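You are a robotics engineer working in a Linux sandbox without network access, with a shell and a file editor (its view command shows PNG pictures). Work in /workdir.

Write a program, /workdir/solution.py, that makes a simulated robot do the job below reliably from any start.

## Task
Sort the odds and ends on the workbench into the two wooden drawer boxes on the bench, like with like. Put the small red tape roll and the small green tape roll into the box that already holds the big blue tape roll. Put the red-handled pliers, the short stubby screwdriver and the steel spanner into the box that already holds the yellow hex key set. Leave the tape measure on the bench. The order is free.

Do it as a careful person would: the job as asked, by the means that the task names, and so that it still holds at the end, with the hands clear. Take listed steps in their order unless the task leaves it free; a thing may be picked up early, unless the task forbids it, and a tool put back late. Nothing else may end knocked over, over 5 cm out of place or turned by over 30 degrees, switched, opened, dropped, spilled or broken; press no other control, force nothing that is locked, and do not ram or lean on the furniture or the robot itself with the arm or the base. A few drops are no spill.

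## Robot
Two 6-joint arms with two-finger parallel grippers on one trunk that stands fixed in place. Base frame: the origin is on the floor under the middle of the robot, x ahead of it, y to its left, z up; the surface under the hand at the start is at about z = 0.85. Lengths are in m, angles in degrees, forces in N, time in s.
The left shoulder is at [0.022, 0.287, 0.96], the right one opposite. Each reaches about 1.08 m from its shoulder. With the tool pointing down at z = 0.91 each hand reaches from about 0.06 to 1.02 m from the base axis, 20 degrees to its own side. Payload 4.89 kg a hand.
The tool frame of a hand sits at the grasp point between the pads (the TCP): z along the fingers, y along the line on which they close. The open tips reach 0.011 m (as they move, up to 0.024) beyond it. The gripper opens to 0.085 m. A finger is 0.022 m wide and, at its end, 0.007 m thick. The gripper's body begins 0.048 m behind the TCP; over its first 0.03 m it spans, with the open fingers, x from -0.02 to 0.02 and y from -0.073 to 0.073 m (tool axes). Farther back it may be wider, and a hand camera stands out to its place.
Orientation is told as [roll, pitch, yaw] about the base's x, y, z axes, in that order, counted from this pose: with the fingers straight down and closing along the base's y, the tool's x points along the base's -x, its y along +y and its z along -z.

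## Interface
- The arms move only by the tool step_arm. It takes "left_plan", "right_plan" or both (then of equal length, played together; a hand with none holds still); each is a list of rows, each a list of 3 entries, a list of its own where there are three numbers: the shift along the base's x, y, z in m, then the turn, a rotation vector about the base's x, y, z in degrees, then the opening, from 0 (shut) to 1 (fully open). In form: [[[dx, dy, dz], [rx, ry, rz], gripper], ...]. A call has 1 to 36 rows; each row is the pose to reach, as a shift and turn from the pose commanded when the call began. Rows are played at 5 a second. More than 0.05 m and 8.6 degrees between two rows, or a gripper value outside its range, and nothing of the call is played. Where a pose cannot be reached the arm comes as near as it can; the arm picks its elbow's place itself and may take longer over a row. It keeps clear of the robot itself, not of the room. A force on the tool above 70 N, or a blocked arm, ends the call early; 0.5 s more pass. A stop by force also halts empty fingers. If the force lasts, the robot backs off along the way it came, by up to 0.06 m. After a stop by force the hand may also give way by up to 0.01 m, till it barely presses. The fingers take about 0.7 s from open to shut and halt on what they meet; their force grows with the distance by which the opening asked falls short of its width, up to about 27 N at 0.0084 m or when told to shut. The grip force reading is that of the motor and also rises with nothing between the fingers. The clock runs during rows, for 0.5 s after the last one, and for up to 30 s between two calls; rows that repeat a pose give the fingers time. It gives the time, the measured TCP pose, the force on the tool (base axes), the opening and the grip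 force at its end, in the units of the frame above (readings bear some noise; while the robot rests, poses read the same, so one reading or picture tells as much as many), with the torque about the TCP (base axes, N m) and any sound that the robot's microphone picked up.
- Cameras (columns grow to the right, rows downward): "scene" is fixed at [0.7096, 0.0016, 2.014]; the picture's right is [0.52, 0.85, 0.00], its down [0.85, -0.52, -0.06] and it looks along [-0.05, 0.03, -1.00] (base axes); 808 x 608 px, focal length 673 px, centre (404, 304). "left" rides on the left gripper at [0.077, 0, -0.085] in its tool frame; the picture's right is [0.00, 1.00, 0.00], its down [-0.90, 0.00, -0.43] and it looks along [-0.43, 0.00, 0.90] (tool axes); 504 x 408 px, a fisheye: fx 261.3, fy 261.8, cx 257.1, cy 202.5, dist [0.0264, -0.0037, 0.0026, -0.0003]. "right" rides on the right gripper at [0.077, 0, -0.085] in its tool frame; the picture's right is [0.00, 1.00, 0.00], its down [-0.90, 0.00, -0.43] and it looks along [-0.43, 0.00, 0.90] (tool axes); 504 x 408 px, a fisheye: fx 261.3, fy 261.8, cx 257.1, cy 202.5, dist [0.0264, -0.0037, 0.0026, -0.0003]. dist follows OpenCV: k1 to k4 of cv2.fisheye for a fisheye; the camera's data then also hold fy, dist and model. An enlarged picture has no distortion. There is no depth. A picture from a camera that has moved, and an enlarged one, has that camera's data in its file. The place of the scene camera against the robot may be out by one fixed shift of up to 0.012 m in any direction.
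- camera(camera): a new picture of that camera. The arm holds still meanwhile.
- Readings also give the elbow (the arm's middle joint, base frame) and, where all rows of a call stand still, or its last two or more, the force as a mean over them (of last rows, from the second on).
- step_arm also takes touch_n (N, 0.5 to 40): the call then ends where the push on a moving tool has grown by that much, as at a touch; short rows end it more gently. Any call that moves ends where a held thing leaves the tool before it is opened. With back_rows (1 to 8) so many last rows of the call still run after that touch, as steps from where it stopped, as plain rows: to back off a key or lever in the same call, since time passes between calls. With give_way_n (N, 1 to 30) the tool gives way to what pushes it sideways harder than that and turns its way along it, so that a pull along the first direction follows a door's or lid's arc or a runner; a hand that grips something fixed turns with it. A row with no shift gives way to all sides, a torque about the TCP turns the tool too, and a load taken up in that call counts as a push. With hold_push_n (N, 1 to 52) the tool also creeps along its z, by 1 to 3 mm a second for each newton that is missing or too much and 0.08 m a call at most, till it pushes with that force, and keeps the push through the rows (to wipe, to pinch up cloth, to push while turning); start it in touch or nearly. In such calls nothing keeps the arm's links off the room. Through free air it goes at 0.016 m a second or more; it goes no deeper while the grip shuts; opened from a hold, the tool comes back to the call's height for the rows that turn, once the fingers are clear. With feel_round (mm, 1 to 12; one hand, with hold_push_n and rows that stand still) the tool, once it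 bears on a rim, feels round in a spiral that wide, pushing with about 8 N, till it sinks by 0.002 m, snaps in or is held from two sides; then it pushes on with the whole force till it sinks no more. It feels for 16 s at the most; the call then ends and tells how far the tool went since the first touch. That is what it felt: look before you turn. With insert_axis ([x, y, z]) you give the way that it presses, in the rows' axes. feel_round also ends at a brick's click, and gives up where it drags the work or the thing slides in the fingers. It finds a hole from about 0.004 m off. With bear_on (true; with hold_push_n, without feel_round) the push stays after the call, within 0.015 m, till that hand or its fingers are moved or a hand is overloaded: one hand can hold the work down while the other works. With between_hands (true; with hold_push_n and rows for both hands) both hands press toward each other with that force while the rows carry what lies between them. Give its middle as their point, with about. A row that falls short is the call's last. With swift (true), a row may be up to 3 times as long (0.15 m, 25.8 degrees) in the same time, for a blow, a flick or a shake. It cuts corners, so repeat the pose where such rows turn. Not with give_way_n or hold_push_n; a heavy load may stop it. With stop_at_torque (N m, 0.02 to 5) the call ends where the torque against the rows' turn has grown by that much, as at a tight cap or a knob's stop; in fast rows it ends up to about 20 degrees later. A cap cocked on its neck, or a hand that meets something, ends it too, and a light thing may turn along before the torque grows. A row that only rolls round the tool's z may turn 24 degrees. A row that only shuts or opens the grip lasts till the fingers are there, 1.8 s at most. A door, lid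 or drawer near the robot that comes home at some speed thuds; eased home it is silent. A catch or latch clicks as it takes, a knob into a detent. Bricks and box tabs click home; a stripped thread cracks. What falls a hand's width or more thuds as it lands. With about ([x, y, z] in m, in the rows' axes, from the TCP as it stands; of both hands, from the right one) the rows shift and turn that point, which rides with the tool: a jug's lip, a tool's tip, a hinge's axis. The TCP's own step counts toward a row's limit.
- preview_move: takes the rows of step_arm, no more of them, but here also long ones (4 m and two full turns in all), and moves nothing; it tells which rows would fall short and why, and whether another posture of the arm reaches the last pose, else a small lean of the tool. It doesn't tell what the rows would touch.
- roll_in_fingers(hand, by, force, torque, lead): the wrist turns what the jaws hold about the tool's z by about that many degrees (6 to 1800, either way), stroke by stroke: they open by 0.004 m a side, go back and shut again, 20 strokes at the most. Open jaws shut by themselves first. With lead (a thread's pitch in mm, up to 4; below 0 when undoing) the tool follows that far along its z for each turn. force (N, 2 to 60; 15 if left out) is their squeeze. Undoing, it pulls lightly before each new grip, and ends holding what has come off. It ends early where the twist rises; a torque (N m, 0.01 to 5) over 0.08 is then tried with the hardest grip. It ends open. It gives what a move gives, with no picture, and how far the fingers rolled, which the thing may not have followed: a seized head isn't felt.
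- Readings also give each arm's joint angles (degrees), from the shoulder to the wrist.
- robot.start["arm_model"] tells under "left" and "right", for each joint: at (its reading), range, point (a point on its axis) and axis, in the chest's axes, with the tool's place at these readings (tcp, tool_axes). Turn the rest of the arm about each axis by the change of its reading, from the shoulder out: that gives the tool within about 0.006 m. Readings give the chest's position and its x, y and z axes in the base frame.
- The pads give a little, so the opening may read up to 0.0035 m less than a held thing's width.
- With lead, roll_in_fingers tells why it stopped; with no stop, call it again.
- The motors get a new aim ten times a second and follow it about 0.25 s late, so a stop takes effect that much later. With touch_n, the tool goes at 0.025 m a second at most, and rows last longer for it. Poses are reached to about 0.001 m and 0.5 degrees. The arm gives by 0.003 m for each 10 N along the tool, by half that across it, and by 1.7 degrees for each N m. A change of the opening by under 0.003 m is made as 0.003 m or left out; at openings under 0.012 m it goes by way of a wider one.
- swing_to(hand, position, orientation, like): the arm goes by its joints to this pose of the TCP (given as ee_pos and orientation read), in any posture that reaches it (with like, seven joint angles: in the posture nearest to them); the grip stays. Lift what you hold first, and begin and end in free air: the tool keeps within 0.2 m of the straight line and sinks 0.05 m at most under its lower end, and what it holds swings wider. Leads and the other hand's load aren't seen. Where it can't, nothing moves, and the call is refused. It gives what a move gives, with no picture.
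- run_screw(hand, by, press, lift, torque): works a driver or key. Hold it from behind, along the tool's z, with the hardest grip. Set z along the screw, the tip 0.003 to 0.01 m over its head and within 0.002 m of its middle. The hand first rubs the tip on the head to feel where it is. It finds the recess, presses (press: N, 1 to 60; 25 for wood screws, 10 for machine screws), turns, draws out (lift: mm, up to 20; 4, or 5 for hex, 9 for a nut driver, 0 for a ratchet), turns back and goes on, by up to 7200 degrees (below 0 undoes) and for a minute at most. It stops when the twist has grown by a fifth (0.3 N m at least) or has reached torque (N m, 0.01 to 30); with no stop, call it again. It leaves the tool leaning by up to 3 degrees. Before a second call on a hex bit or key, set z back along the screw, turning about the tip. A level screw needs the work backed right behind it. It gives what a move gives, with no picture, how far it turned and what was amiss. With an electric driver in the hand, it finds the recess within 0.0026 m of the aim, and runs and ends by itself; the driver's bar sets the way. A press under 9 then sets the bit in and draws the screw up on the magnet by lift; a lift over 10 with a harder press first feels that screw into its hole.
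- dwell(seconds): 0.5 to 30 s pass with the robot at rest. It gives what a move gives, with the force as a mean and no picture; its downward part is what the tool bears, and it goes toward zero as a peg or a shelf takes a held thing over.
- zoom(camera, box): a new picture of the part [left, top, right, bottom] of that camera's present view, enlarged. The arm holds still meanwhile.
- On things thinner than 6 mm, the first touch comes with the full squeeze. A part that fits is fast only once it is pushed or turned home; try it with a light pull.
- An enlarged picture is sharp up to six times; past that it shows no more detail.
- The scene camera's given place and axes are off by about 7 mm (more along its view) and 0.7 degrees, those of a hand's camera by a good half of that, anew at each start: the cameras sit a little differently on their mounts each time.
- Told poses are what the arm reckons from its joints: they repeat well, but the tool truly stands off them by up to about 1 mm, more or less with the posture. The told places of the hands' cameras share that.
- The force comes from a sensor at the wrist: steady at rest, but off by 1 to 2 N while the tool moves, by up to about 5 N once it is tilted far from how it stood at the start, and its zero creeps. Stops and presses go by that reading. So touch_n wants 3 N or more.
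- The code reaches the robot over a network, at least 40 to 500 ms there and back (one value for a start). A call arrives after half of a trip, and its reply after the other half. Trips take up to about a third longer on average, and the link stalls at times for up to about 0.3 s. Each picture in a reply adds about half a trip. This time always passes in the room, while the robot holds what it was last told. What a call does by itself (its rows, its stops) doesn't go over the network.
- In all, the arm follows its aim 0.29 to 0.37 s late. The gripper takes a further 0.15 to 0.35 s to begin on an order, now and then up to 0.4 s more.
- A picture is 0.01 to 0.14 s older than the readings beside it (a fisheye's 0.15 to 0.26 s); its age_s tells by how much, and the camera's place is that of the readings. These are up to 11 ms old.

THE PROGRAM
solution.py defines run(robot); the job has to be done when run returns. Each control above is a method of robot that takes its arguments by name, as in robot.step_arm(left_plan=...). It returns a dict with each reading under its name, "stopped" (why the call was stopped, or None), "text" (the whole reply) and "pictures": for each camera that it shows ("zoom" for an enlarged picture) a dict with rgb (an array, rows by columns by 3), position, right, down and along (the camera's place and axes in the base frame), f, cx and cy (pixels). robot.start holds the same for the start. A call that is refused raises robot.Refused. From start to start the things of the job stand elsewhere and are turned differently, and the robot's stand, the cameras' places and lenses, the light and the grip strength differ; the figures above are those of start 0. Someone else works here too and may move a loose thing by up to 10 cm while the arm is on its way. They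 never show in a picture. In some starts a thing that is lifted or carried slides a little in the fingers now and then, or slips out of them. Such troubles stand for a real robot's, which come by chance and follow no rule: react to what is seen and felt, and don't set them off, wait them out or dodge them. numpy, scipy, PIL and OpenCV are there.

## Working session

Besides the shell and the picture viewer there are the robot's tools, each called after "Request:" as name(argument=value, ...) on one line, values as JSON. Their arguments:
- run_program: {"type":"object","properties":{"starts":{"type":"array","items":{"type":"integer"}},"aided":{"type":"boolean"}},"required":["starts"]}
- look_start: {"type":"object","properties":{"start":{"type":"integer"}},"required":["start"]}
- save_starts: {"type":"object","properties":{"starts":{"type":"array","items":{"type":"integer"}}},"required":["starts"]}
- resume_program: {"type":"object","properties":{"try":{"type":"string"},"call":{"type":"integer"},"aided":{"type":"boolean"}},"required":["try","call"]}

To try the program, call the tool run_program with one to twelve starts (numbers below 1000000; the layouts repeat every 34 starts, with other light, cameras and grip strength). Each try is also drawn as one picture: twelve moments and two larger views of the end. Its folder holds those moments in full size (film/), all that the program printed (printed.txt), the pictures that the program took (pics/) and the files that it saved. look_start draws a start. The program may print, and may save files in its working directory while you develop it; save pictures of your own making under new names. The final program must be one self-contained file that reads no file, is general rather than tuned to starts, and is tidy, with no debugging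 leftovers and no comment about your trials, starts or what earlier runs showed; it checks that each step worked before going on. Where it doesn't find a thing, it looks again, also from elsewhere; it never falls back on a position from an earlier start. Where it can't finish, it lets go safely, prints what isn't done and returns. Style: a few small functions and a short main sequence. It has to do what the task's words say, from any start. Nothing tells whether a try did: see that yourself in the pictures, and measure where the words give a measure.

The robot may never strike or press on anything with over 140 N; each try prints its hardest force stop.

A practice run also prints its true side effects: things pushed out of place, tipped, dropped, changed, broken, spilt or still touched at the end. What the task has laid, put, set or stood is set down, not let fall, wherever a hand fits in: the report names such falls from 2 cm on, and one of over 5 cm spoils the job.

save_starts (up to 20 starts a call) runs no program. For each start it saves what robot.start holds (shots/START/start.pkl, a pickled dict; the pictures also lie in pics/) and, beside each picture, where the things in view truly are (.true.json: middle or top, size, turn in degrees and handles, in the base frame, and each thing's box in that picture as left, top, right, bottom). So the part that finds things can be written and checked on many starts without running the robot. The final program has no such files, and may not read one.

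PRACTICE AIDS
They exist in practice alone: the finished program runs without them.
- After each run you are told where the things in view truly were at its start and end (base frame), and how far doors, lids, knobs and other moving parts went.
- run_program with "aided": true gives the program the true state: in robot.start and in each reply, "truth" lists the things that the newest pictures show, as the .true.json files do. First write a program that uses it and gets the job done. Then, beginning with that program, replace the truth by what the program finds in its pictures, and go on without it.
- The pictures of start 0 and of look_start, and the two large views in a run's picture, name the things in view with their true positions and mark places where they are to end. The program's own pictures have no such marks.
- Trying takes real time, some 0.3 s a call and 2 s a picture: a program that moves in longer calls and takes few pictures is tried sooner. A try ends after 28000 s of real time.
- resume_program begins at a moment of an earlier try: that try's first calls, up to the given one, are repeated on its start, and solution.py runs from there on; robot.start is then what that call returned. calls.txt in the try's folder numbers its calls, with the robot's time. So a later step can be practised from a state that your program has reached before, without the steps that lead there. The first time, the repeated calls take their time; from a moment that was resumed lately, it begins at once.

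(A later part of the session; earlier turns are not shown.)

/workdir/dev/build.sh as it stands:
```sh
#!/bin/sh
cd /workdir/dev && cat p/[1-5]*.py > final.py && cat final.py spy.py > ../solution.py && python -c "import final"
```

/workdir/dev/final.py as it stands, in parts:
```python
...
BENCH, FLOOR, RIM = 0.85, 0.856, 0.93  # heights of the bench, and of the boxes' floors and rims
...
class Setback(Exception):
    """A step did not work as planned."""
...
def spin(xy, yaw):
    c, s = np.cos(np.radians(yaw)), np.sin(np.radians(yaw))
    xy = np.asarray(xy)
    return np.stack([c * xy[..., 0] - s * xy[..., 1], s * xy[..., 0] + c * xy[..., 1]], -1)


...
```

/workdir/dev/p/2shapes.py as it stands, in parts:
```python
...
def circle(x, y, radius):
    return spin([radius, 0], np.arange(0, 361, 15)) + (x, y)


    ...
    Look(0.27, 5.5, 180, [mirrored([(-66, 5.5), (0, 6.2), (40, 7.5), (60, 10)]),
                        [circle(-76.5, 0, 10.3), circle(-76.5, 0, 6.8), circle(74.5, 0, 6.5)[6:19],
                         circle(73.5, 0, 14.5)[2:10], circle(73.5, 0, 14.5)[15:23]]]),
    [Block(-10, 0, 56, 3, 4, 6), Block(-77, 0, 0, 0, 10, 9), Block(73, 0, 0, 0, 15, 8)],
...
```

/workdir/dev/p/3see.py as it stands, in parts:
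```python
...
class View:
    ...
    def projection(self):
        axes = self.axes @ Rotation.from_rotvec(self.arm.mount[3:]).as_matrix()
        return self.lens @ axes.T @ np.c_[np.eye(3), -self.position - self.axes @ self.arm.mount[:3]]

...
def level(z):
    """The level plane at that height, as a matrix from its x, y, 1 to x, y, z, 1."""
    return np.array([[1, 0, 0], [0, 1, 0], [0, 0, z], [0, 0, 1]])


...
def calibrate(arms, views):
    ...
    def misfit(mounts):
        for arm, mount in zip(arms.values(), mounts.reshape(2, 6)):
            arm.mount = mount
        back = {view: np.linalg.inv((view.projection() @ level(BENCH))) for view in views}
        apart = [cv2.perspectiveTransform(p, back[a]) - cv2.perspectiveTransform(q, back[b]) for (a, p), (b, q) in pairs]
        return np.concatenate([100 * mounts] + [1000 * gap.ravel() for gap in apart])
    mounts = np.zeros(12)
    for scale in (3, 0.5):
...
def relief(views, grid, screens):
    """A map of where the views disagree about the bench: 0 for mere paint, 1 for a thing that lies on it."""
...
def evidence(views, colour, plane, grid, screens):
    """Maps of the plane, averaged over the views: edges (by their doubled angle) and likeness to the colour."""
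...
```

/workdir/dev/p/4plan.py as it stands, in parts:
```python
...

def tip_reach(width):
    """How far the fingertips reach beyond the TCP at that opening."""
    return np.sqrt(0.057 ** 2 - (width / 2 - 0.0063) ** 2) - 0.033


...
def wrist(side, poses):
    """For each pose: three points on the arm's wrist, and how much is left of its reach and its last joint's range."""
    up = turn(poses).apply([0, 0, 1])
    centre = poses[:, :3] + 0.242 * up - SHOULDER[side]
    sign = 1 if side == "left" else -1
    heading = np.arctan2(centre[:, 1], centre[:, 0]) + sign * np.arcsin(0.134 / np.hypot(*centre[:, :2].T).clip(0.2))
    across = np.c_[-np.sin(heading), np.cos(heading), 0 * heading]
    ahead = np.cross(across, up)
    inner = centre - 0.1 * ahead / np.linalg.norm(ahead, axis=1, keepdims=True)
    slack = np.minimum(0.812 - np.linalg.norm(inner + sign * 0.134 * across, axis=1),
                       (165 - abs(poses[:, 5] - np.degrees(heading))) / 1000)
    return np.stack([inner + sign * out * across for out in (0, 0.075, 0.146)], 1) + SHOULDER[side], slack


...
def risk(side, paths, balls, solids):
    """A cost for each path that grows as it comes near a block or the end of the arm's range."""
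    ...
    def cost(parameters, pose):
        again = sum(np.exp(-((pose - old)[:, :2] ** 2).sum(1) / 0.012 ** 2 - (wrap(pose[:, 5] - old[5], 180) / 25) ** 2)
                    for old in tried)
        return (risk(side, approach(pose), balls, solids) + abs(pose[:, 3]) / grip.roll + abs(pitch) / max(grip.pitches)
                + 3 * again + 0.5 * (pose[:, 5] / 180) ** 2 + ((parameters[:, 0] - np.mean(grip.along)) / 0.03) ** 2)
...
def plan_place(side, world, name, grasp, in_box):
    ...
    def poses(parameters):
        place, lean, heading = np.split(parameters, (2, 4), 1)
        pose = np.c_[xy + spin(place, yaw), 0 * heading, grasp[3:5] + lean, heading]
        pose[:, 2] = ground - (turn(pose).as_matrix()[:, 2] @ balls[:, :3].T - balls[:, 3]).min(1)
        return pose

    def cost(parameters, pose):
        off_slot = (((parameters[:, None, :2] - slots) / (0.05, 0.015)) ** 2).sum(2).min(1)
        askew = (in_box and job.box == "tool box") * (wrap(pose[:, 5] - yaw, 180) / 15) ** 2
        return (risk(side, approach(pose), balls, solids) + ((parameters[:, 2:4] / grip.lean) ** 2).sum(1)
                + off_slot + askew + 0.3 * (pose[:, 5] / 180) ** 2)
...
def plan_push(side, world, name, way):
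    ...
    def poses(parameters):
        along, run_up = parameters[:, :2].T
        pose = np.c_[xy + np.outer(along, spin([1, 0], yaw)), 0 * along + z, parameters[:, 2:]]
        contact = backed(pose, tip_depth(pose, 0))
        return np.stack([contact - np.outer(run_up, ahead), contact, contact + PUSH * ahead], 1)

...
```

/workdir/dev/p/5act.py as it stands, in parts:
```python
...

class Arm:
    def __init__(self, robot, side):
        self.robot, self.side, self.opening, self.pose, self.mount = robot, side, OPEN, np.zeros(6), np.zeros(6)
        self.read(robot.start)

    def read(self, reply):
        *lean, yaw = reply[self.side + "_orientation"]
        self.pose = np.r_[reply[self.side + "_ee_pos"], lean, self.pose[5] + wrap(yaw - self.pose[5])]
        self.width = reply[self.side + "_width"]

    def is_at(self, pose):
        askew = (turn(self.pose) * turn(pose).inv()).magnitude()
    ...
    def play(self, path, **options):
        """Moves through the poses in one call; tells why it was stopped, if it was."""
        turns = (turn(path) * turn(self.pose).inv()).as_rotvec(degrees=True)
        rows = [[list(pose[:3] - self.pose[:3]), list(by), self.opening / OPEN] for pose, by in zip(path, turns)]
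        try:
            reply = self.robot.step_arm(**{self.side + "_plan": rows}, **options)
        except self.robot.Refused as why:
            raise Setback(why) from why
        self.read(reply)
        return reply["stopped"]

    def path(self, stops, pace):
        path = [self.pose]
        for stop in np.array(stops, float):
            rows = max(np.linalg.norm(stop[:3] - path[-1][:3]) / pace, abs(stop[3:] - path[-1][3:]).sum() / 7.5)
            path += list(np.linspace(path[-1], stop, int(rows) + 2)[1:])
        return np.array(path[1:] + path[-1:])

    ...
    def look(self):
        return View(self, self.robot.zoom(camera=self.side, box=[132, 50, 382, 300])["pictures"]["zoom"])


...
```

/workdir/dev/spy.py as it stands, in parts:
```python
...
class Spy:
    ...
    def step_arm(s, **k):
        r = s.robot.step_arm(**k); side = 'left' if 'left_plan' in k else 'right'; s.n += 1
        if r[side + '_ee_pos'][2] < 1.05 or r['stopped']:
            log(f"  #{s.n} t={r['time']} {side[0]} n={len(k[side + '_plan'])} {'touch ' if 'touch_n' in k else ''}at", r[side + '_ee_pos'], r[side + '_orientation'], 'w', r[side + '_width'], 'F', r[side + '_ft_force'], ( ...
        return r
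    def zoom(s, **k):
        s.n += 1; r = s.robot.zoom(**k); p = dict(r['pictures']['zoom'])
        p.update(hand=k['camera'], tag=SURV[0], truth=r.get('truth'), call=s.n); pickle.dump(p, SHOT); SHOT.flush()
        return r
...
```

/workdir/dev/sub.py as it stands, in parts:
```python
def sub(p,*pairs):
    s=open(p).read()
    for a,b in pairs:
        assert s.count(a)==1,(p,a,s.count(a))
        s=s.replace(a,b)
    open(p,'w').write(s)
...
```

```bash
cd /workdir && cat runs/014_start34/printed.txt; grep -v "found" runs/014_start34/log.txt | cut -c1-220
```

```text
   TRUE insulating tape [0.733, 0.307, 0.865] -101.0 tilt 180 [0.856, 0.875] [0.062, 0.062, 0.019]
   TRUE insulating tape [0.723, 0.383, 0.865] 40.0 tilt 180 [0.856, 0.875] [0.062, 0.062, 0.019]
   TRUE pliers [0.738, 0.138, 0.864] 179.0 tilt 1 [0.854, 0.873] [0.173, 0.04, 0.016]
   TRUE stubby screwdriver [0.708, 0.078, 0.872] -5.0 tilt 0 [0.856, 0.889] [0.095, 0.036, 0.033]
   TRUE spanner [0.756, 0.0, 0.854] 1.0 tilt 1 [0.848, 0.859] [0.174, 0.03, 0.009]
SURVEY 0 call 1
   cabinet (array([ 1.046, -0.496]), 0.85, np.float64(0.0)) cpu 27.1
===== spanner
   plan None cpu 6.8
   drag left 23.3 0 [  0.6548  -0.0074   0.8763   6.4273  14.6663 -75.8963]
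   drag left 159.0 90 [  0.7329  -0.0408   0.8768 -20.877  -28.834  101.1041]
   drag left 20.6 180 [  0.8519  -0.0062   0.8762  17.2842  10.0557 -78.9092]
   drag left 30.0 270 [  0.7353  -0.0061   0.8762  -7.7138 -13.1207  90.3354]
   drag right 23.2 0 [  0.6608  -0.0066   0.8759   2.2703  14.0949 -85.3644]
   drag right 157.1 90 [  0.7374  -0.0226   0.8759   1.3838  33.7652 -87.7104]
   drag right 20.1 180 [  0.8556  -0.0056   0.876   -6.3019 -12.1316  89.13  ]
   drag right 29.8 270 [  0.7589  -0.0051   0.8755  -1.2931  11.3353 -89.0754]
  #40 t=1150.6 r n=22 at [0.8414, -0.0307, 0.9937] [-6.2, -12.3, 89.2] w 0.0851 F [-0.5, -0.1, 0.1] 
  #41 t=1152.9 r n=3 at [0.8414, -0.0307, 0.9937] [-6.2, -12.3, 89.2] w 0.0 F [-0.8, -0.3, 0.3] 
  #42 t=1158.3 r n=7 touch at [0.8543, -0.0077, 0.8856] [-6.6, -12.0, 89.2] w 0.0 F [-0.9, 0.0, 0.7] 
  #43 t=1161.4 r n=12 touch at [0.8566, -0.0053, 0.8763] [-6.1, -12.2, 89.2] w 0.0 F [-0.2, 0.3, 1.0] stopped in row 12 (right hand): the force on the tool changed by as much as was asked; the
   lower to [  0.8559  -0.0049   0.873   -6.3019 -12.1316  89.13  ] early 0.0033
  #44 t=1165.7 r n=18 touch at [0.7742, -0.0052, 0.8762] [-6.3, -12.3, 89.2] w 0.0 F [2.1, 0.5, 4.6] 
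  #45 t=1168.6 r n=11 at [0.7599, -0.0308, 0.9934] [-6.1, -12.2, 89.2] w 0.0 F [-0.6, 0.0, 0.0] 
  #46 t=1170.7 r n=3 at [0.76, -0.0307, 0.9933] [-6.1, -12.2, 89.2] w 0.0851 F [-0.7, 0.2, -0.2] 
   TRUE insulating tape [0.733, 0.307, 0.865] -101.0 tilt 180 [0.856, 0.875] [0.062, 0.062, 0.019]
   TRUE insulating tape [0.723, 0.383, 0.865] 40.0 tilt 180 [0.856, 0.875] [0.062, 0.062, 0.019]
   TRUE pliers [0.738, 0.138, 0.864] 179.0 tilt 1 [0.854, 0.873] [0.173, 0.04, 0.016]
   TRUE stubby screwdriver [0.708, 0.078, 0.872] -5.0 tilt 0 [0.856, 0.889] [0.095, 0.036, 0.033]
   TRUE spanner [0.681, 0.002, 0.854] 0.0 tilt 1 [0.848, 0.859] [0.174, 0.03, 0.009]
SURVEY 1 call 48
   cabinet (array([ 1.046, -0.496]), 0.85, np.float64(0.0)) cpu 17.1
===== spanner
   plan None cpu 6.6
   drag left 21.7 0 [  0.5788  -0.013    0.877   18.2071 -26.3035  34.1363]
   drag left 28.1 90 [  0.5857  -0.0319   0.8769 -18.2655 -28.2878  61.2781]
   drag left 18.8 180 [  0.7795  -0.0062   0.8757  -2.5782 -12.0135  90.3322]
   drag left 12.3 270 [  0.5881   0.0435   0.8762 -26.305  -13.5064  57.4228]
   drag right 21.3 0 [  0.727   -0.0166   0.8769 -13.7096 -29.3455 109.1828]
   drag right 28.1 90 [  0.5866  -0.0278   0.8761  27.3283 -12.8386 -59.553 ]
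   drag right 18.8 180 [  0.7808  -0.0061   0.8755  -0.6095  11.8862 -87.0091]
   drag right 12.2 270 [  0.5872   0.0277   0.8753 -30.7711  -8.4757  61.911 ]
  #87 t=1264.5 r n=20 at [0.5153, 0.0462, 0.995] [-30.8, -8.6, 62.2] w 0.0851 F [0.3, -1.5, 1.0] 
  #88 t=1266.8 r n=3 at [0.5154, 0.0461, 0.9951] [-30.8, -8.6, 62.2] w 0.0 F [0.1, -1.0, 0.6] 
  #89 t=1272.9 r n=8 touch at [0.5817, 0.0284, 0.8842] [-30.8, -8.5, 61.7] w 0.0 F [0.7, -0.4, 1.1] 
  #90 t=1276.3 r n=13 touch at [0.5885, 0.0277, 0.8743] [-30.8, -8.5, 62.2] w 0.0 F [0.2, -0.8, 1.4] stopped in row 13 (right hand): the force on the tool changed by as much as was asked; the
   lower to [  0.589    0.0272   0.8723 -30.7711  -8.4757  61.911 ] early 0.002
  #91 t=1280.0 r n=15 touch at [0.5874, -0.0383, 0.8744] [-30.8, -8.6, 62.2] w 0.0 F [0.2, 0.8, 3.4] 
  #92 t=1283.2 r n=12 at [0.5142, -0.0208, 0.9944] [-30.8, -8.5, 62.2] w 0.0 F [0.5, -0.4, -0.3] 
  #93 t=1285.5 r n=3 at [0.5142, -0.0207, 0.9945] [-30.8, -8.5, 62.2] w 0.0851 F [0.5, -0.8, -0.1] 
   TRUE insulating tape [0.733, 0.307, 0.865] -101.0 tilt 180 [0.856, 0.875] [0.062, 0.062, 0.019]
   TRUE insulating tape [0.723, 0.383, 0.865] 40.0 tilt 180 [0.856, 0.875] [0.062, 0.062, 0.019]
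   TRUE pliers [0.738, 0.138, 0.864] 179.0 tilt 1 [0.854, 0.873] [0.173, 0.04, 0.016]
   TRUE stubby screwdriver [0.708, 0.078, 0.872] -5.0 tilt 0 [0.856, 0.889] [0.095, 0.036, 0.033]
   TRUE spanner [0.693, -0.012, 0.854] 11.0 tilt 1 [0.848, 0.859] [0.174, 0.03, 0.009]
SURVEY 2 call 95
   cabinet (array([ 1.046, -0.496]), 0.85, np.float64(0.0)) cpu 33.3
===== spanner
   plan ('left', array([  0.6309,  -0.0257,   0.874 ,   3.    , -24.    ,  10.3103]), True) cpu 7.6
  #171 t=1435.5 l n=11 at [0.5792, -0.0421, 0.9955] [2.7, -24.0, 10.5] w 0.0851 F [0.1, 0.6, 1.2] 
  #172 t=1437.4 l n=3 at [0.5793, -0.0422, 0.9955] [2.7, -24.0, 10.5] w 0.0272 F [0.0, 0.6, 1.1] 
  #173 t=1443.2 l n=8 touch at [0.6271, -0.0264, 0.8832] [3.1, -24.2, 10.3] w 0.0272 F [-1.1, 0.7, 1.7] 
  #174 t=1445.8 l n=10 touch at [0.6305, -0.0268, 0.8769] [3.1, -24.2, 10.3] w 0.0272 F [-0.6, 0.6, 2.3] stopped in row 10 (left hand): the force on the tool changed by as much as was asked; the 
   lower to [  0.6309  -0.0257   0.874    3.     -24.      10.3103] early 0.0029
  #175 t=1447.5 l n=3 at [0.6304, -0.0269, 0.8771] [3.1, -24.2, 10.3] w 0.0152 F [-1.3, 0.2, 2.1] 
  #176 t=1451.3 l n=11 at [0.5796, -0.0432, 0.9943] [3.1, -24.1, 10.3] w 0.0152 F [-0.5, -0.4, -0.2] 
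  #177 t=1454.2 l n=11 at [0.6626, 0.1372, 0.995] [15.7, -19.5, -0.2] w 0.0152 F [-0.3, -0.7, 0.7] 
  #178 t=1459.0 l n=6 touch at [0.6928, 0.1637, 0.9075] [15.7, -19.5, -0.2] w 0.0152 F [-0.4, 0.2, 1.1] 
  #179 t=1464.5 l n=24 touch at [0.7023, 0.17, 0.8844] [15.9, -19.1, 0.2] w 0.0152 F [-0.5, -0.2, 2.4] stopped in row 24 (left hand): the force on the tool changed by as much as was asked; the 
   lower to [  0.7019   0.1708   0.8828  15.7539 -19.3141  -0.0412] early 0.0016
  #180 t=1466.2 l n=3 at [0.7022, 0.17, 0.8853] [15.9, -19.1, 0.2] w 0.0237 F [-0.4, 0.6, 3.8] 
  #181 t=1469.1 l n=11 at [0.664, 0.1373, 0.9942] [15.9, -19.1, 0.2] w 0.024 F [-0.6, 0.1, 0.7] 
  #182 t=1471.0 l n=3 at [0.6641, 0.1374, 0.9941] [15.9, -19.1, 0.2] w 0.0848 F [-0.7, 0.0, 0.9] 
   TRUE insulating tape [0.733, 0.307, 0.865] -101.0 tilt 180 [0.856, 0.875] [0.062, 0.062, 0.019]
   TRUE insulating tape [0.723, 0.383, 0.865] 40.0 tilt 180 [0.856, 0.875] [0.062, 0.062, 0.019]
   TRUE pliers [0.738, 0.138, 0.864] 179.0 tilt 1 [0.854, 0.873] [0.173, 0.04, 0.016]
   TRUE stubby screwdriver [0.708, 0.078, 0.872] -5.0 tilt 0 [0.856, 0.889] [0.095, 0.036, 0.033]
   TRUE spanner [0.764, 0.184, 0.86] 6.0 tilt 1 [0.854, 0.865] [0.174, 0.03, 0.009]
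SURVEY 3 call 184
   cabinet (array([ 1.046, -0.496]), 0.85, np.float64(0.0)) cpu 15.2
```

Request:
resume_program(try="013_start52", call=332, aided=true)

```text
start 52: the program ran to its end; ended at 1480 s after 234 calls; force stops 0; side effects: none; picture: runs/015_start52/film.png
truly, at the start (base frame, m): insulating tape middle [0.506, 0.094, 0.859], turned 1.0 degrees; drawer box middle [0.781, 0.294, 0.89], turned -90.0 degrees; insulating tape middle [0.528, 0.0, 0.859], turned -94.0 degrees; pliers middle [0.554, -0.447, 0.858], turned 178.0 degrees; drawer box middle [0.783, 0.078, 0.89], turned -89.0 degrees; stubby screwdriver middle [0.807, -0.278, 0.866], turned 68.0 degrees; spanner middle [0.602, -0.249, 0.854], turned -78.0 degrees; tape measure middle [0.69, -0.39, 0.883], turned -90.0 degrees
truly, at the end (base frame, m): insulating tape middle [0.722, 0.26, 0.865], turned -51.0 degrees; drawer box middle [0.781, 0.294, 0.89], turned -90.0 degrees; insulating tape middle [0.739, 0.336, 0.865], turned -142.0 degrees; pliers middle [0.744, 0.084, 0.864], turned 180.0 degrees; drawer box middle [0.783, 0.078, 0.89], turned -89.0 degrees; stubby screwdriver middle [0.709, 0.023, 0.872], turned -1.0 degrees; spanner middle [0.754, 0.132, 0.86], turned 1.0 degrees; drawer front middle [0.423, 0.544, 0.955], turned -90.0 degrees; drawer front middle [0.403, 0.552, 0.955], turned -90.0 degrees; drawer front middle [0.527, 0.542, 0.942], turned -90.0 degrees; drawer front middle [0.584, 0.542, 0.958], turned -90.0 degrees; cabinet door middle [0.713, 0.54, 1.035], turned -90.0 degrees; cabinet door middle [0.732, 0.546, 1.036], turned -90.0 degrees
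pliers: stopped in row 3 (right hand): the held thing left the tool; the commanded pose is now the measured one
```

```bash
cd /workdir && grep -v "found" runs/015_start52/log.txt | grep -v "drag" | cut -c1-200 | grep -E "TRUE pliers|plan|=====|SURVEY|touch|left the"
```

```text
   TRUE pliers [0.701, -0.05, 0.858] 174.0 tilt 1 [0.848, 0.867] [0.173, 0.04, 0.016]
SURVEY 0 call 1
===== pliers
   plan None cpu 6.8
  #42 t=983.0 r n=7 touch at [0.7443, -0.0664, 0.8838] [-4.8, 4.0, -96.2] w 0.0 F [0.4, -0.4, 1.0] 
  #43 t=986.4 r n=12 touch at [0.7438, -0.065, 0.8745] [-4.8, 4.0, -96.2] w 0.0 F [0.7, -0.4, 1.4] stopped in row 12 (right hand): the force on the tool changed by as much as was asked; the
  #44 t=989.7 r n=11 touch at [0.7381, -0.1101, 0.8743] [-4.8, 4.1, -96.3] w 0.0 F [0.5, 2.6, 2.8] 
   TRUE pliers [0.708, -0.055, 0.858] 171.0 tilt 1 [0.848, 0.867] [0.173, 0.04, 0.016]
SURVEY 1 call 48
===== pliers
   plan None cpu 8.6
  #89 t=1110.3 r n=7 touch at [0.7038, -0.0741, 0.8848] [9.9, -4.6, 67.1] w 0.0 F [0.6, 0.1, 0.2] 
  #90 t=1113.6 r n=12 touch at [0.7014, -0.073, 0.8747] [9.4, -4.6, 66.7] w 0.0 F [0.4, -0.3, 1.4] stopped in row 12 (right hand): the force on the tool changed by as much as was asked; the
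  #91 t=1116.9 r n=11 touch at [0.6845, -0.1147, 0.8747] [9.4, -4.8, 66.6] w 0.0 F [2.1, 4.0, 4.4] 
   TRUE pliers [0.684, -0.091, 0.858] -175.0 tilt 1 [0.848, 0.867] [0.173, 0.04, 0.016]
SURVEY 2 call 95
===== pliers
   plan ('right', array([ 0.6718, -0.1104,  0.8743,  5.    ,  0.    , -6.9689]), True) cpu 12.2
  #136 t=1236.4 r n=7 touch at [0.6717, -0.1111, 0.8834] [4.9, -0.1, -7.1] w 0.0852 F [0.6, -0.3, 0.2] 
  #137 t=1239.3 r n=9 touch at [0.6722, -0.1107, 0.874] [4.9, -0.1, -7.1] w 0.0852 F [0.6, 0.1, 0.5] 
  #139 t=1245.5 r n=10 at [0.6708, -0.1146, 0.9132] [5.0, 0.0, -6.9] w 0.0 F [0.3, 0.0, -0.2] stopped in row 3 (right hand): the held thing left the tool; the commanded pose is now the
   TRUE pliers [0.682, -0.097, 0.858] 175.0 tilt 1 [0.848, 0.867] [0.173, 0.04, 0.016]
SURVEY 3 call 145
===== pliers
   plan ('left', array([ 0.7077, -0.1075,  0.8716,  0.2292,  0.    , -5.0508]), True) cpu 13.4
  #185 t=1362.1 l n=7 touch at [0.7079, -0.1076, 0.8812] [0.2, -0.1, -4.9] w 0.066 F [-0.2, -0.6, 0.2] 
  #186 t=1364.9 l n=9 touch at [0.7078, -0.1073, 0.8712] [0.2, -0.1, -4.9] w 0.066 F [0.3, -0.4, 0.1] 
  #190 t=1380.1 l n=7 touch at [0.7714, 0.0763, 0.89] [1.1, -0.4, 1.0] w 0.0544 F [-0.6, -0.4, -2.1] 
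  #191 t=1383.6 l n=22 touch at [0.7709, 0.0762, 0.8781] [0.9, -0.2, 1.0] w 0.0544 F [0.5, 0.5, -1.9] stopped in row 13 (left hand): the force on the tool changed by as much as was asked; the 
   TRUE pliers [0.744, 0.084, 0.864] 180.0 tilt 1 [0.854, 0.873] [0.173, 0.04, 0.016]
SURVEY 4 call 196
```

Request:
resume_program(try="013_start36", call=124, aided=true)

```text
start 36: the program ran to its end; ended at 849 s after 246 calls; force stops 0; side effects: none; picture: runs/016_start36/film.png
truly, at the start (base frame, m): insulating tape middle [0.497, -0.064, 0.859], turned 99.0 degrees; drawer box middle [0.731, 0.344, 0.89], turned -90.0 degrees; insulating tape middle [0.511, 0.077, 0.859], turned 123.0 degrees; pliers middle [0.508, -0.31, 0.858], turned 105.0 degrees; drawer box middle [0.733, 0.128, 0.89], turned -89.0 degrees; stubby screwdriver middle [0.691, -0.27, 0.866], turned 94.0 degrees; spanner middle [0.639, -0.151, 0.854], turned 170.0 degrees; tape measure middle [0.64, -0.34, 0.883], turned -90.0 degrees; hex key set middle [0.833, 0.128, 0.87], turned -90.0 degrees; masking tape middle [0.811, 0.344, 0.868], turned -90.0 degrees
truly, at the end (base frame, m): insulating tape middle [0.687, 0.307, 0.865], turned -175.0 degrees; drawer box middle [0.731, 0.344, 0.89], turned -90.0 degrees; insulating tape middle [0.665, 0.388, 0.865], turned -173.0 degrees; pliers middle [0.706, 0.133, 0.864], turned -175.0 degrees; drawer box middle [0.733, 0.128, 0.89], turned -89.0 degrees; stubby screwdriver middle [0.658, 0.078, 0.865], turned -3.0 degrees; spanner middle [0.69, 0.181, 0.86], turned -177.0 degrees; drawer front middle [0.373, 0.594, 0.955], turned -90.0 degrees; drawer front middle [0.353, 0.602, 0.955], turned -90.0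 degrees; drawer front middle [0.477, 0.592, 0.942], turned -90.0 degrees; drawer front middle [0.534, 0.592, 0.958], turned -90.0 degrees; cabinet door middle [0.663, 0.59, 1.035], turned -90.0 degrees; cabinet door middle [0.682, 0.596, 1.036], turned -90.0 degrees; tape measure middle [0.64, -0.34, 0.883], turned -90.0 degrees
```

```bash
cd /workdir && grep -v "found" runs/016_start36/log.txt | grep -v "drag" | cut -c1-200 | grep -E "TRUE (stub|insu)|plan|=====|SURVEY|touch|left the"; cd dev && ./build.sh
```

```text
   TRUE insulating tape [0.687, 0.307, 0.865] -175.0 tilt 180 [0.856, 0.875] [0.062, 0.062, 0.019]
   TRUE insulating tape [0.513, 0.154, 0.859] 123.0 tilt 0 [0.85, 0.869] [0.062, 0.062, 0.019]
   TRUE stubby screwdriver [0.847, -0.077, 0.859] 64.0 tilt 166 [0.832, 0.887] [0.095, 0.036, 0.033]
SURVEY 0 call 1
===== green tape
   plan ('left', array([   0.5059,    0.1469,    0.8734,   -0.0056,   34.    , -130.9464]), True) cpu 21.5
  #42 t=398.2 l n=8 touch at [0.5017, 0.1423, 0.8827] [0.0, 33.9, -131.1] w 0.076 F [-1.7, -0.8, -0.3] 
  #43 t=401.1 l n=11 touch at [0.5064, 0.1467, 0.873] [0.0, 33.9, -131.1] w 0.076 F [-0.9, -0.7, -0.1] 
  #47 t=417.2 l n=8 touch at [0.6734, 0.3702, 0.8914] [-0.1, 34.5, -67.2] w 0.06 F [-0.9, -0.2, -0.5] 
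  #48 t=421.1 l n=26 touch at [0.6692, 0.379, 0.8793] [-0.1, 34.5, -67.2] w 0.06 F [-1.4, -0.1, -0.3] stopped in row 16 (left hand): the force on the tool changed by as much as was asked; the 
   TRUE insulating tape [0.687, 0.307, 0.865] -175.0 tilt 180 [0.856, 0.875] [0.062, 0.062, 0.019]
   TRUE insulating tape [0.665, 0.388, 0.865] -173.0 tilt 0 [0.856, 0.875] [0.062, 0.062, 0.019]
   TRUE stubby screwdriver [0.847, -0.077, 0.859] 64.0 tilt 166 [0.832, 0.887] [0.095, 0.036, 0.033]
SURVEY 1 call 53
===== screwdriver
   plan ('left', array([  0.8393,  -0.0871,   0.8848, -19.6587,   0.    ,  74.625 ]), True) cpu 7.8
  #93 t=508.7 l n=7 touch at [0.8362, -0.0863, 0.8938] [-19.6, 0.2, 74.9] w 0.0492 F [-0.6, 0.3, -0.1] 
  #94 t=511.2 l n=9 touch at [0.8392, -0.0876, 0.8849] [-19.6, -0.3, 74.9] w 0.0492 F [-0.5, -0.4, -0.5] 
  #98 t=526.6 l n=7 touch at [0.6436, 0.0941, 0.9023] [-24.9, -0.8, 1.3] w 0.0352 F [0.1, 0.6, -0.6] 
  #99 t=530.2 l n=24 touch at [0.6439, 0.0881, 0.8905] [-24.9, -0.8, 1.3] w 0.0352 F [0.8, 0.5, -1.1] stopped in row 15 (left hand): the force on the tool changed by as much as was asked; the 
   TRUE insulating tape [0.687, 0.307, 0.865] -175.0 tilt 180 [0.856, 0.875] [0.062, 0.062, 0.019]
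   TRUE insulating tape [0.665, 0.388, 0.865] -173.0 tilt 0 [0.856, 0.875] [0.062, 0.062, 0.019]
   TRUE stubby screwdriver [0.658, 0.078, 0.865] -3.0 tilt 166 [0.838, 0.892] [0.095, 0.036, 0.033]
SURVEY 2 call 104
===== spanner
   plan ('right', array([  0.6436,  -0.1508,   0.871 ,   0.0001,   0.    , -10.3103]), True) cpu 15.9
  #145 t=632.6 r n=7 touch at [0.6436, -0.1512, 0.8799] [-0.2, 0.0, -10.5] w 0.0268 F [-0.6, -0.9, 0.5] 
  #146 t=634.9 r n=9 touch at [0.6436, -0.1511, 0.8739] [-0.1, 0.0, -10.5] w 0.0268 F [-1.6, -0.5, 1.8] stopped in row 9 (right hand): the force on the tool changed by as much as was asked; the 
  #150 t=649.0 r n=7 touch at [0.6939, 0.1663, 0.8975] [21.8, -1.7, 1.3] w 0.0136 F [-1.8, -1.4, 0.0] 
  #151 t=652.8 r n=23 touch at [0.6946, 0.1727, 0.8831] [21.9, -1.5, 1.3] w 0.0136 F [-1.4, -1.5, 1.9] stopped in row 17 (right hand): the force on the tool changed by as much as was asked; the
   TRUE insulating tape [0.687, 0.307, 0.865] -175.0 tilt 180 [0.856, 0.875] [0.062, 0.062, 0.019]
   TRUE insulating tape [0.665, 0.388, 0.865] -173.0 tilt 0 [0.856, 0.875] [0.062, 0.062, 0.019]
   TRUE stubby screwdriver [0.658, 0.078, 0.865] -3.0 tilt 166 [0.838, 0.892] [0.095, 0.036, 0.033]
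SURVEY 3 call 156
===== pliers
   plan ('right', array([  0.5052,  -0.3298,   0.8715,   0.0002,   0.    , -75.2712]), True) cpu 9.4
  #197 t=750.9 r n=7 touch at [0.5057, -0.3301, 0.8812] [-0.5, -0.1, -75.6] w 0.0664 F [-1.5, -0.1, 0.3] 
  #198 t=753.6 r n=10 touch at [0.505, -0.33, 0.8716] [0.2, 0.1, -75.1] w 0.0664 F [-1.0, -0.2, 0.3] 
  #202 t=769.7 r n=7 touch at [0.7231, 0.1277, 0.89] [-1.6, -0.6, 3.9] w 0.0536 F [-1.5, -0.4, -2.3] 
  #203 t=772.8 r n=21 touch at [0.7239, 0.1277, 0.8791] [-1.6, -0.6, 3.9] w 0.0536 F [-0.7, -1.0, -1.2] stopped in row 13 (right hand): the force on the tool changed by as much as was asked; the
   TRUE insulating tape [0.687, 0.307, 0.865] -175.0 tilt 180 [0.856, 0.875] [0.062, 0.062, 0.019]
   TRUE insulating tape [0.665, 0.388, 0.865] -173.0 tilt 0 [0.856, 0.875] [0.062, 0.062, 0.019]
   TRUE stubby screwdriver [0.658, 0.078, 0.865] -3.0 tilt 166 [0.838, 0.892] [0.095, 0.036, 0.033]
SURVEY 4 call 208
```

View /workdir/runs/016_start36/film.png

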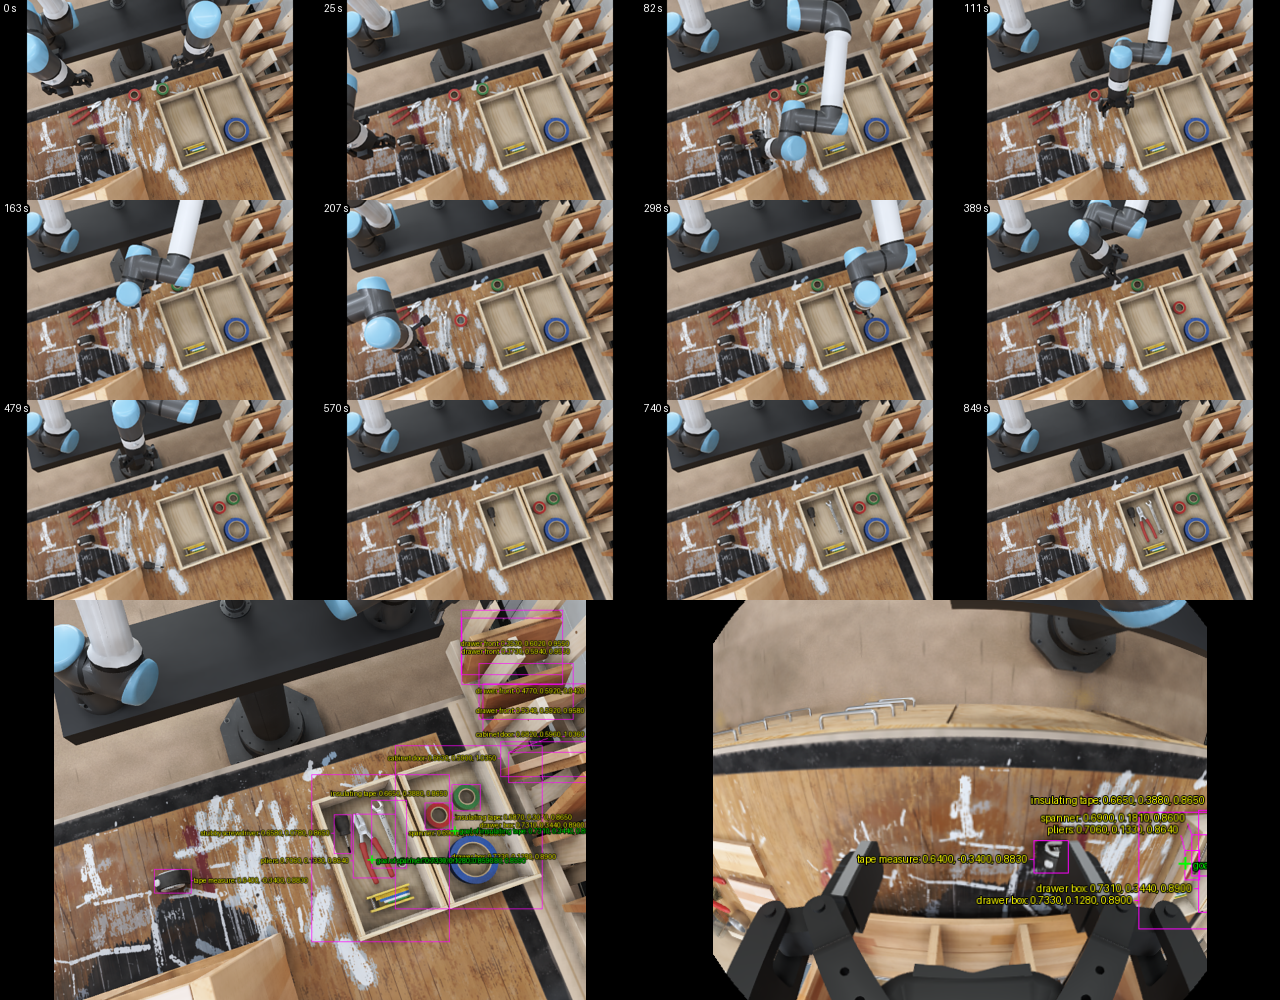

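```bash
cd /workdir/dev && awk 'length>120{print FILENAME":"FNR": "length": "$0}' p/*.py; python -m pyflakes final.py 2>&1 | head; python -m pycodestyle --max-line-length=120 final.py 2>&1 | head; wc -l final.py; cat sub.py
```

```text
p/3see.py:60: 121:         apart = [cv2.perspectiveTransform(p, back[a]) - cv2.perspectiveTransform(q, back[b]) for (a, p), (b, q) in pairs]
p/3see.py:129: 124:     maps = cv2.pyrDown(evidence(views, look.colour, plane, grid, screens) * (relief(views, grid, screens) if raised else 1))
p/4plan.py:18: 124:     finger = np.array([(.007, y + .004, z + .004, .004), (.005, y + .006, z + .016, .007), (.005, y + .006, z + .032, .007),
p/4plan.py:140: 122:         pose = np.c_[xy + np.outer(along, spin([1, 0], yaw)), 0 * roll + z + half_height, roll, 0 * roll + pitch, heading]
p/4plan.py:221: 121:     cost = (risk(side, paths, balls, solids) + risk(side, paths[:, 18:27], balls + (0, 0, 0, 0.02), solids).clip(None, 3)
python3.13: No module named pyflakes
python3.13: No module named pycodestyle
813 final.py
def sub(p,*pairs):
    s=open(p).read()
    for a,b in pairs:
        assert s.count(a)==1,(p,a,s.count(a))
        s=s.replace(a,b)
    open(p,'w').write(s)
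def between(p,a,b):
    s=open(p).read(); i=s.index(a); return s[i:s.index(b,i)]
```

```bash
cd /workdir/dev && python - <<'E'
from sub import *
sub('p/3see.py',
("""        back = {view: np.linalg.inv((view.projection() @ level(BENCH))) for view in views}
        apart = [cv2.perspectiveTransform(p, back[a]) - cv2.perspectiveTransform(q, back[b]) for (a, p), (b, q) in pairs]
        return np.concatenate([100 * mounts] + [1000 * gap.ravel() for gap in apart])
""","""        back = {view: np.linalg.inv(view.projection() @ level(BENCH)) for view in views}
        marks = [[cv2.perspectiveTransform(pixels, back[view]) for view, pixels in pair] for pair in pairs]
        return np.concatenate([100 * mounts] + [1000 * (first - second).ravel() for first, second in marks])
"""),
("""    maps = cv2.pyrDown(evidence(views, look.colour, plane, grid, screens) * (relief(views, grid, screens) if raised else 1))
""","""    weight = relief(views, grid, screens) if raised else 1
    maps = cv2.pyrDown(weight * evidence(views, look.colour, plane, grid, screens))
"""))
sub('p/4plan.py',
("""    finger = np.array([(.007, y + .004, z + .004, .004), (.005, y + .006, z + .016, .007), (.005, y + .006, z + .032, .007),
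                       joint, (joint + knuckle) / 2, knuckle])
""","""    pad = np.add([(.007, .004, .004, .004), (.005, .006, .016, .007), (.005, .006, .032, .007)], (0, y, z, 0))
    finger = np.vstack([pad, joint, (joint + knuckle) / 2, knuckle])
"""),
("""        pose = np.c_[xy + np.outer(along, spin([1, 0], yaw)), 0 * roll + z + half_height, roll, 0 * roll + pitch, heading]
""","""        pose = columns(*(xy + np.outer(along, spin([1, 0], yaw))).T, z + half_height, roll, pitch, heading)
"""),
("""        place, lean, heading = np.split(parameters, (2, 4), 1)
        pose = np.c_[xy + spin(place, yaw), 0 * heading, grasp[3:5] + lean, heading]
""","""        place, lean, heading = np.split(parameters, (2, 4), 1)
        pose = columns(*(xy + spin(place, yaw)).T, 0, *(grasp[3:5] + lean).T, *heading.T)
"""),
("""        pose = np.c_[xy + np.outer(along, spin([1, 0], yaw)), 0 * along + z, parameters[:, 2:]]
""","""        pose = columns(*(xy + np.outer(along, spin([1, 0], yaw))).T, z, *parameters[:, 2:].T)
"""),
("""    across = np.c_[-np.sin(heading), np.cos(heading), 0 * heading]
""","""    across = columns(-np.sin(heading), np.cos(heading), 0)
"""),
("""    cost = (risk(side, paths, balls, solids) + risk(side, paths[:, 18:27], balls + (0, 0, 0, 0.02), solids).clip(None, 3)
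            + np.linalg.norm(np.diff(stops[..., :3], axis=1), axis=2).sum(1))
    return stops[cost.argmin(), 1:]
""","""    close_pass = risk(side, paths[:, 18:27], balls + (0, 0, 0, 0.02), solids).clip(None, 3)
    length = np.linalg.norm(np.diff(stops[..., :3], axis=1), axis=2).sum(1)
    return stops[(risk(side, paths, balls, solids) + close_pass + length).argmin(), 1:]
"""),
("""def tip_reach(width):""","""def columns(*values):
    return np.stack(np.broadcast_arrays(*values), -1)


def tip_reach(width):"""))
sub('p/2shapes.py',
("""                        [circle(-76.5, 0, 10.3), circle(-76.5, 0, 6.8), circle(74.5, 0, 6.5)[6:19],
                         circle(73.5, 0, 14.5)[2:10], circle(73.5, 0, 14.5)[15:23]]]),""",
"""                          [circle(-76.5, 0, 10.3), circle(-76.5, 0, 6.8), circle(74.5, 0, 6.5)[6:19],
                           circle(73.5, 0, 14.5)[2:10], circle(73.5, 0, 14.5)[15:23]]]),"""))
sub('p/5act.py',
("""        try:
            reply = self.robot.step_arm(**{self.side + "_plan": rows}, **options)
        except self.robot.Refused as why:
            raise Setback(why) from why
        self.read(reply)
""","""        reply = self.call("step_arm", **{self.side + "_plan": rows}, **options)
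        self.read(reply)
"""),
("""    def read(self, reply):""","""    def call(self, control, **arguments):
        try:
            return getattr(self.robot, control)(**arguments)
        except self.robot.Refused as why:
            raise Setback(why) from why

    def read(self, reply):"""),
("""self.robot.zoom(camera=self.side,""","""self.call("zoom", camera=self.side,"""),
("""class Arm:
""","""class Arm:
    \"\"\"One arm: its pose and width as last read, the opening that it was told and its camera's mounting error.\"\"\"

"""),
("""    def path(self, stops, pace):
""","""    def path(self, stops, pace):
        \"\"\"Poses from here through the stops, no farther apart than the pace.\"\"\"
"""))
E
./build.sh; awk 'length>120{print FILENAME":"FNR": "length": "$0}' p/*.py; cat pt.py | head -40; cat t8.py; cat stat2.py
```

```text
import sys,time,types,os,pickle,json; sys.path.insert(0,'/workdir/dev')
from data import shots
from tile import tile
from layouts import layout, world_from
import glob
for f in sorted(glob.glob('/workdir/dev/p/[1-5]*.py')): exec(open(f).read())
np.set_printoptions(precision=3,suppress=True,linewidth=220)
cv2.setNumThreads(1)
class A:
    def __init__(s): s.mount=np.zeros(6)
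def loadrun(d,recal=False):
    P=shots('/workdir/runs/'+d); arms={'left':A(),'right':A()}; S=[]; last=None
    for p in P:
        tag=p.get('tag','survey')
        if tag=='survey' or isinstance(tag,int):
            v=View(arms[p['hand']],p); v.truth=p.get('truth')
            if tag!=last: S.append([])
            S[-1].append(v)
        last=tag
    f='/workdir/runs/'+d+'/mount.npy'
    if os.path.exists(f) and not recal: arms['left'].mount,arms['right'].mount=np.load(f)
    else: calibrate(arms,S[0]); np.save(f,[arms['left'].mount,arms['right'].mount])
    return S,arms
SC=[]; _match=match
def match(*a,**k):
    r=_match(*a,**k); SC.append(round(r[0],2)); return r
def vec(t): return np.r_[t.xy,t.z,t.yaw]
_layout=layout
def thing(n,v,form=None): return Thing(np.array(v[:2]),v[2],v[3],form or (FIXTURES[n] if n in FIXTURES else LOOSE[n][0]))
def layout(i):
    W=_layout(i); W['blue tape'][2]=W['hex keys'][2]=BENCH
    return {n:thing(n,v) for n,v in W.items()}
def landing(t, grasp, place, floor):
    mid = place[:3] + (turn(place) * turn(grasp).inv()).apply(np.r_[t.xy,t.z] - grasp[:3])
    return Thing(mid[:2], floor, wrap(t.yaw + place[5] - grasp[5]),t.form)
def clearance(W,name):
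    b=thing_balls(W[name]); return gaps(b[None,:,:3],b[:,3],obstacles('left',W,name)).min()
def fixtures(d,S):
    f='/workdir/runs/'+d+'/fix.pkl'
    if not os.path.exists(f): pickle.dump({n:vec(t) for n,t in find_fixtures(S[0][:18]).items()},open(f,'wb'))
exec(open('/workdir/dev/pt.py').read())
from t7 import drops
for d in [f'{sys.argv[1]}_start{s}' for s in sys.argv[2:]]:
    S,arms=loadrun(d); W=fixtures(d,S); T,F,box,D=drops('/workdir/runs/'+d); U=S[1][:18]
    find_loose(U,W,1); print(d)
    for n,c,yaw,tilt,z in T:
        if n=='insulating tape': print('    true',c,yaw,tilt)
    for n in FALLEN:
        K={k:t for k,t in W.items() if k!=n}; sc=[]
        for f in LOOSE[n]+FALLEN[n]:
            s,r=match(U,f.look,level(f.base+f.look.height/1000),(*area(W)[0],0),(*area(W)[1],f.look.turns),.003,screens_of(K,f.base),f.base<RIM); sc.append(f'{s:.2f}')
        print('   ',n,show(W.get(n)),sc,flush=True)
exec(open('/workdir/dev/pt.py').read())
rng=np.random.default_rng(int(sys.argv[1])); F=fallen_rolls(RED)
for k in range(int(sys.argv[2])):
    i=rng.integers(20); W=layout(i); b=W['tool box']; kind=['flat','edge','rim','front'][k%4]
    while True:
        if kind=='flat': p=np.clip(rng.uniform(-1,1,2)*(.15,.075),(-.122,-.056),(.122,.056)); t=Thing(b.xy+p,FLOOR,0,flat_roll(RED))
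        elif kind=='edge': p=rng.uniform(-1,1,2)*(.14,.077); t=Thing(b.xy+p,FLOOR,rng.choice([0,90,rng.uniform(-90,90)]),F[0])
        elif kind=='rim': p=np.array([rng.uniform(-.16,.03),rng.uniform(.092,.124)]); t=Thing(b.xy+p,RIM,0,F[2])
        else: p=np.array([-.162-.0105,rng.uniform(-.08,.3)]); t=Thing(b.xy+p,BENCH,0,F[0])
        W['red tape']=t
        if p[0]<.06 and (kind=='rim' or clearance(W,'red tape')>-.0005): break
    r=plan_transfer(W,'red tape',[])
    if r: r=(r[0],r[1][3:].round(0),r[2])
    else:
        P=[(*plan_push(s,W,'red tape',w),s) for s in SHOULDER for w in range(0,360,90)]; c,(a,m_,b_),s=min(P,key=lambda p:p[0]); r=('DRAG',s,round(c,1),a[3:].round(0),(b_-a)[:2])
    print(kind,i,p,round(t.yaw),r,flush=True)
```

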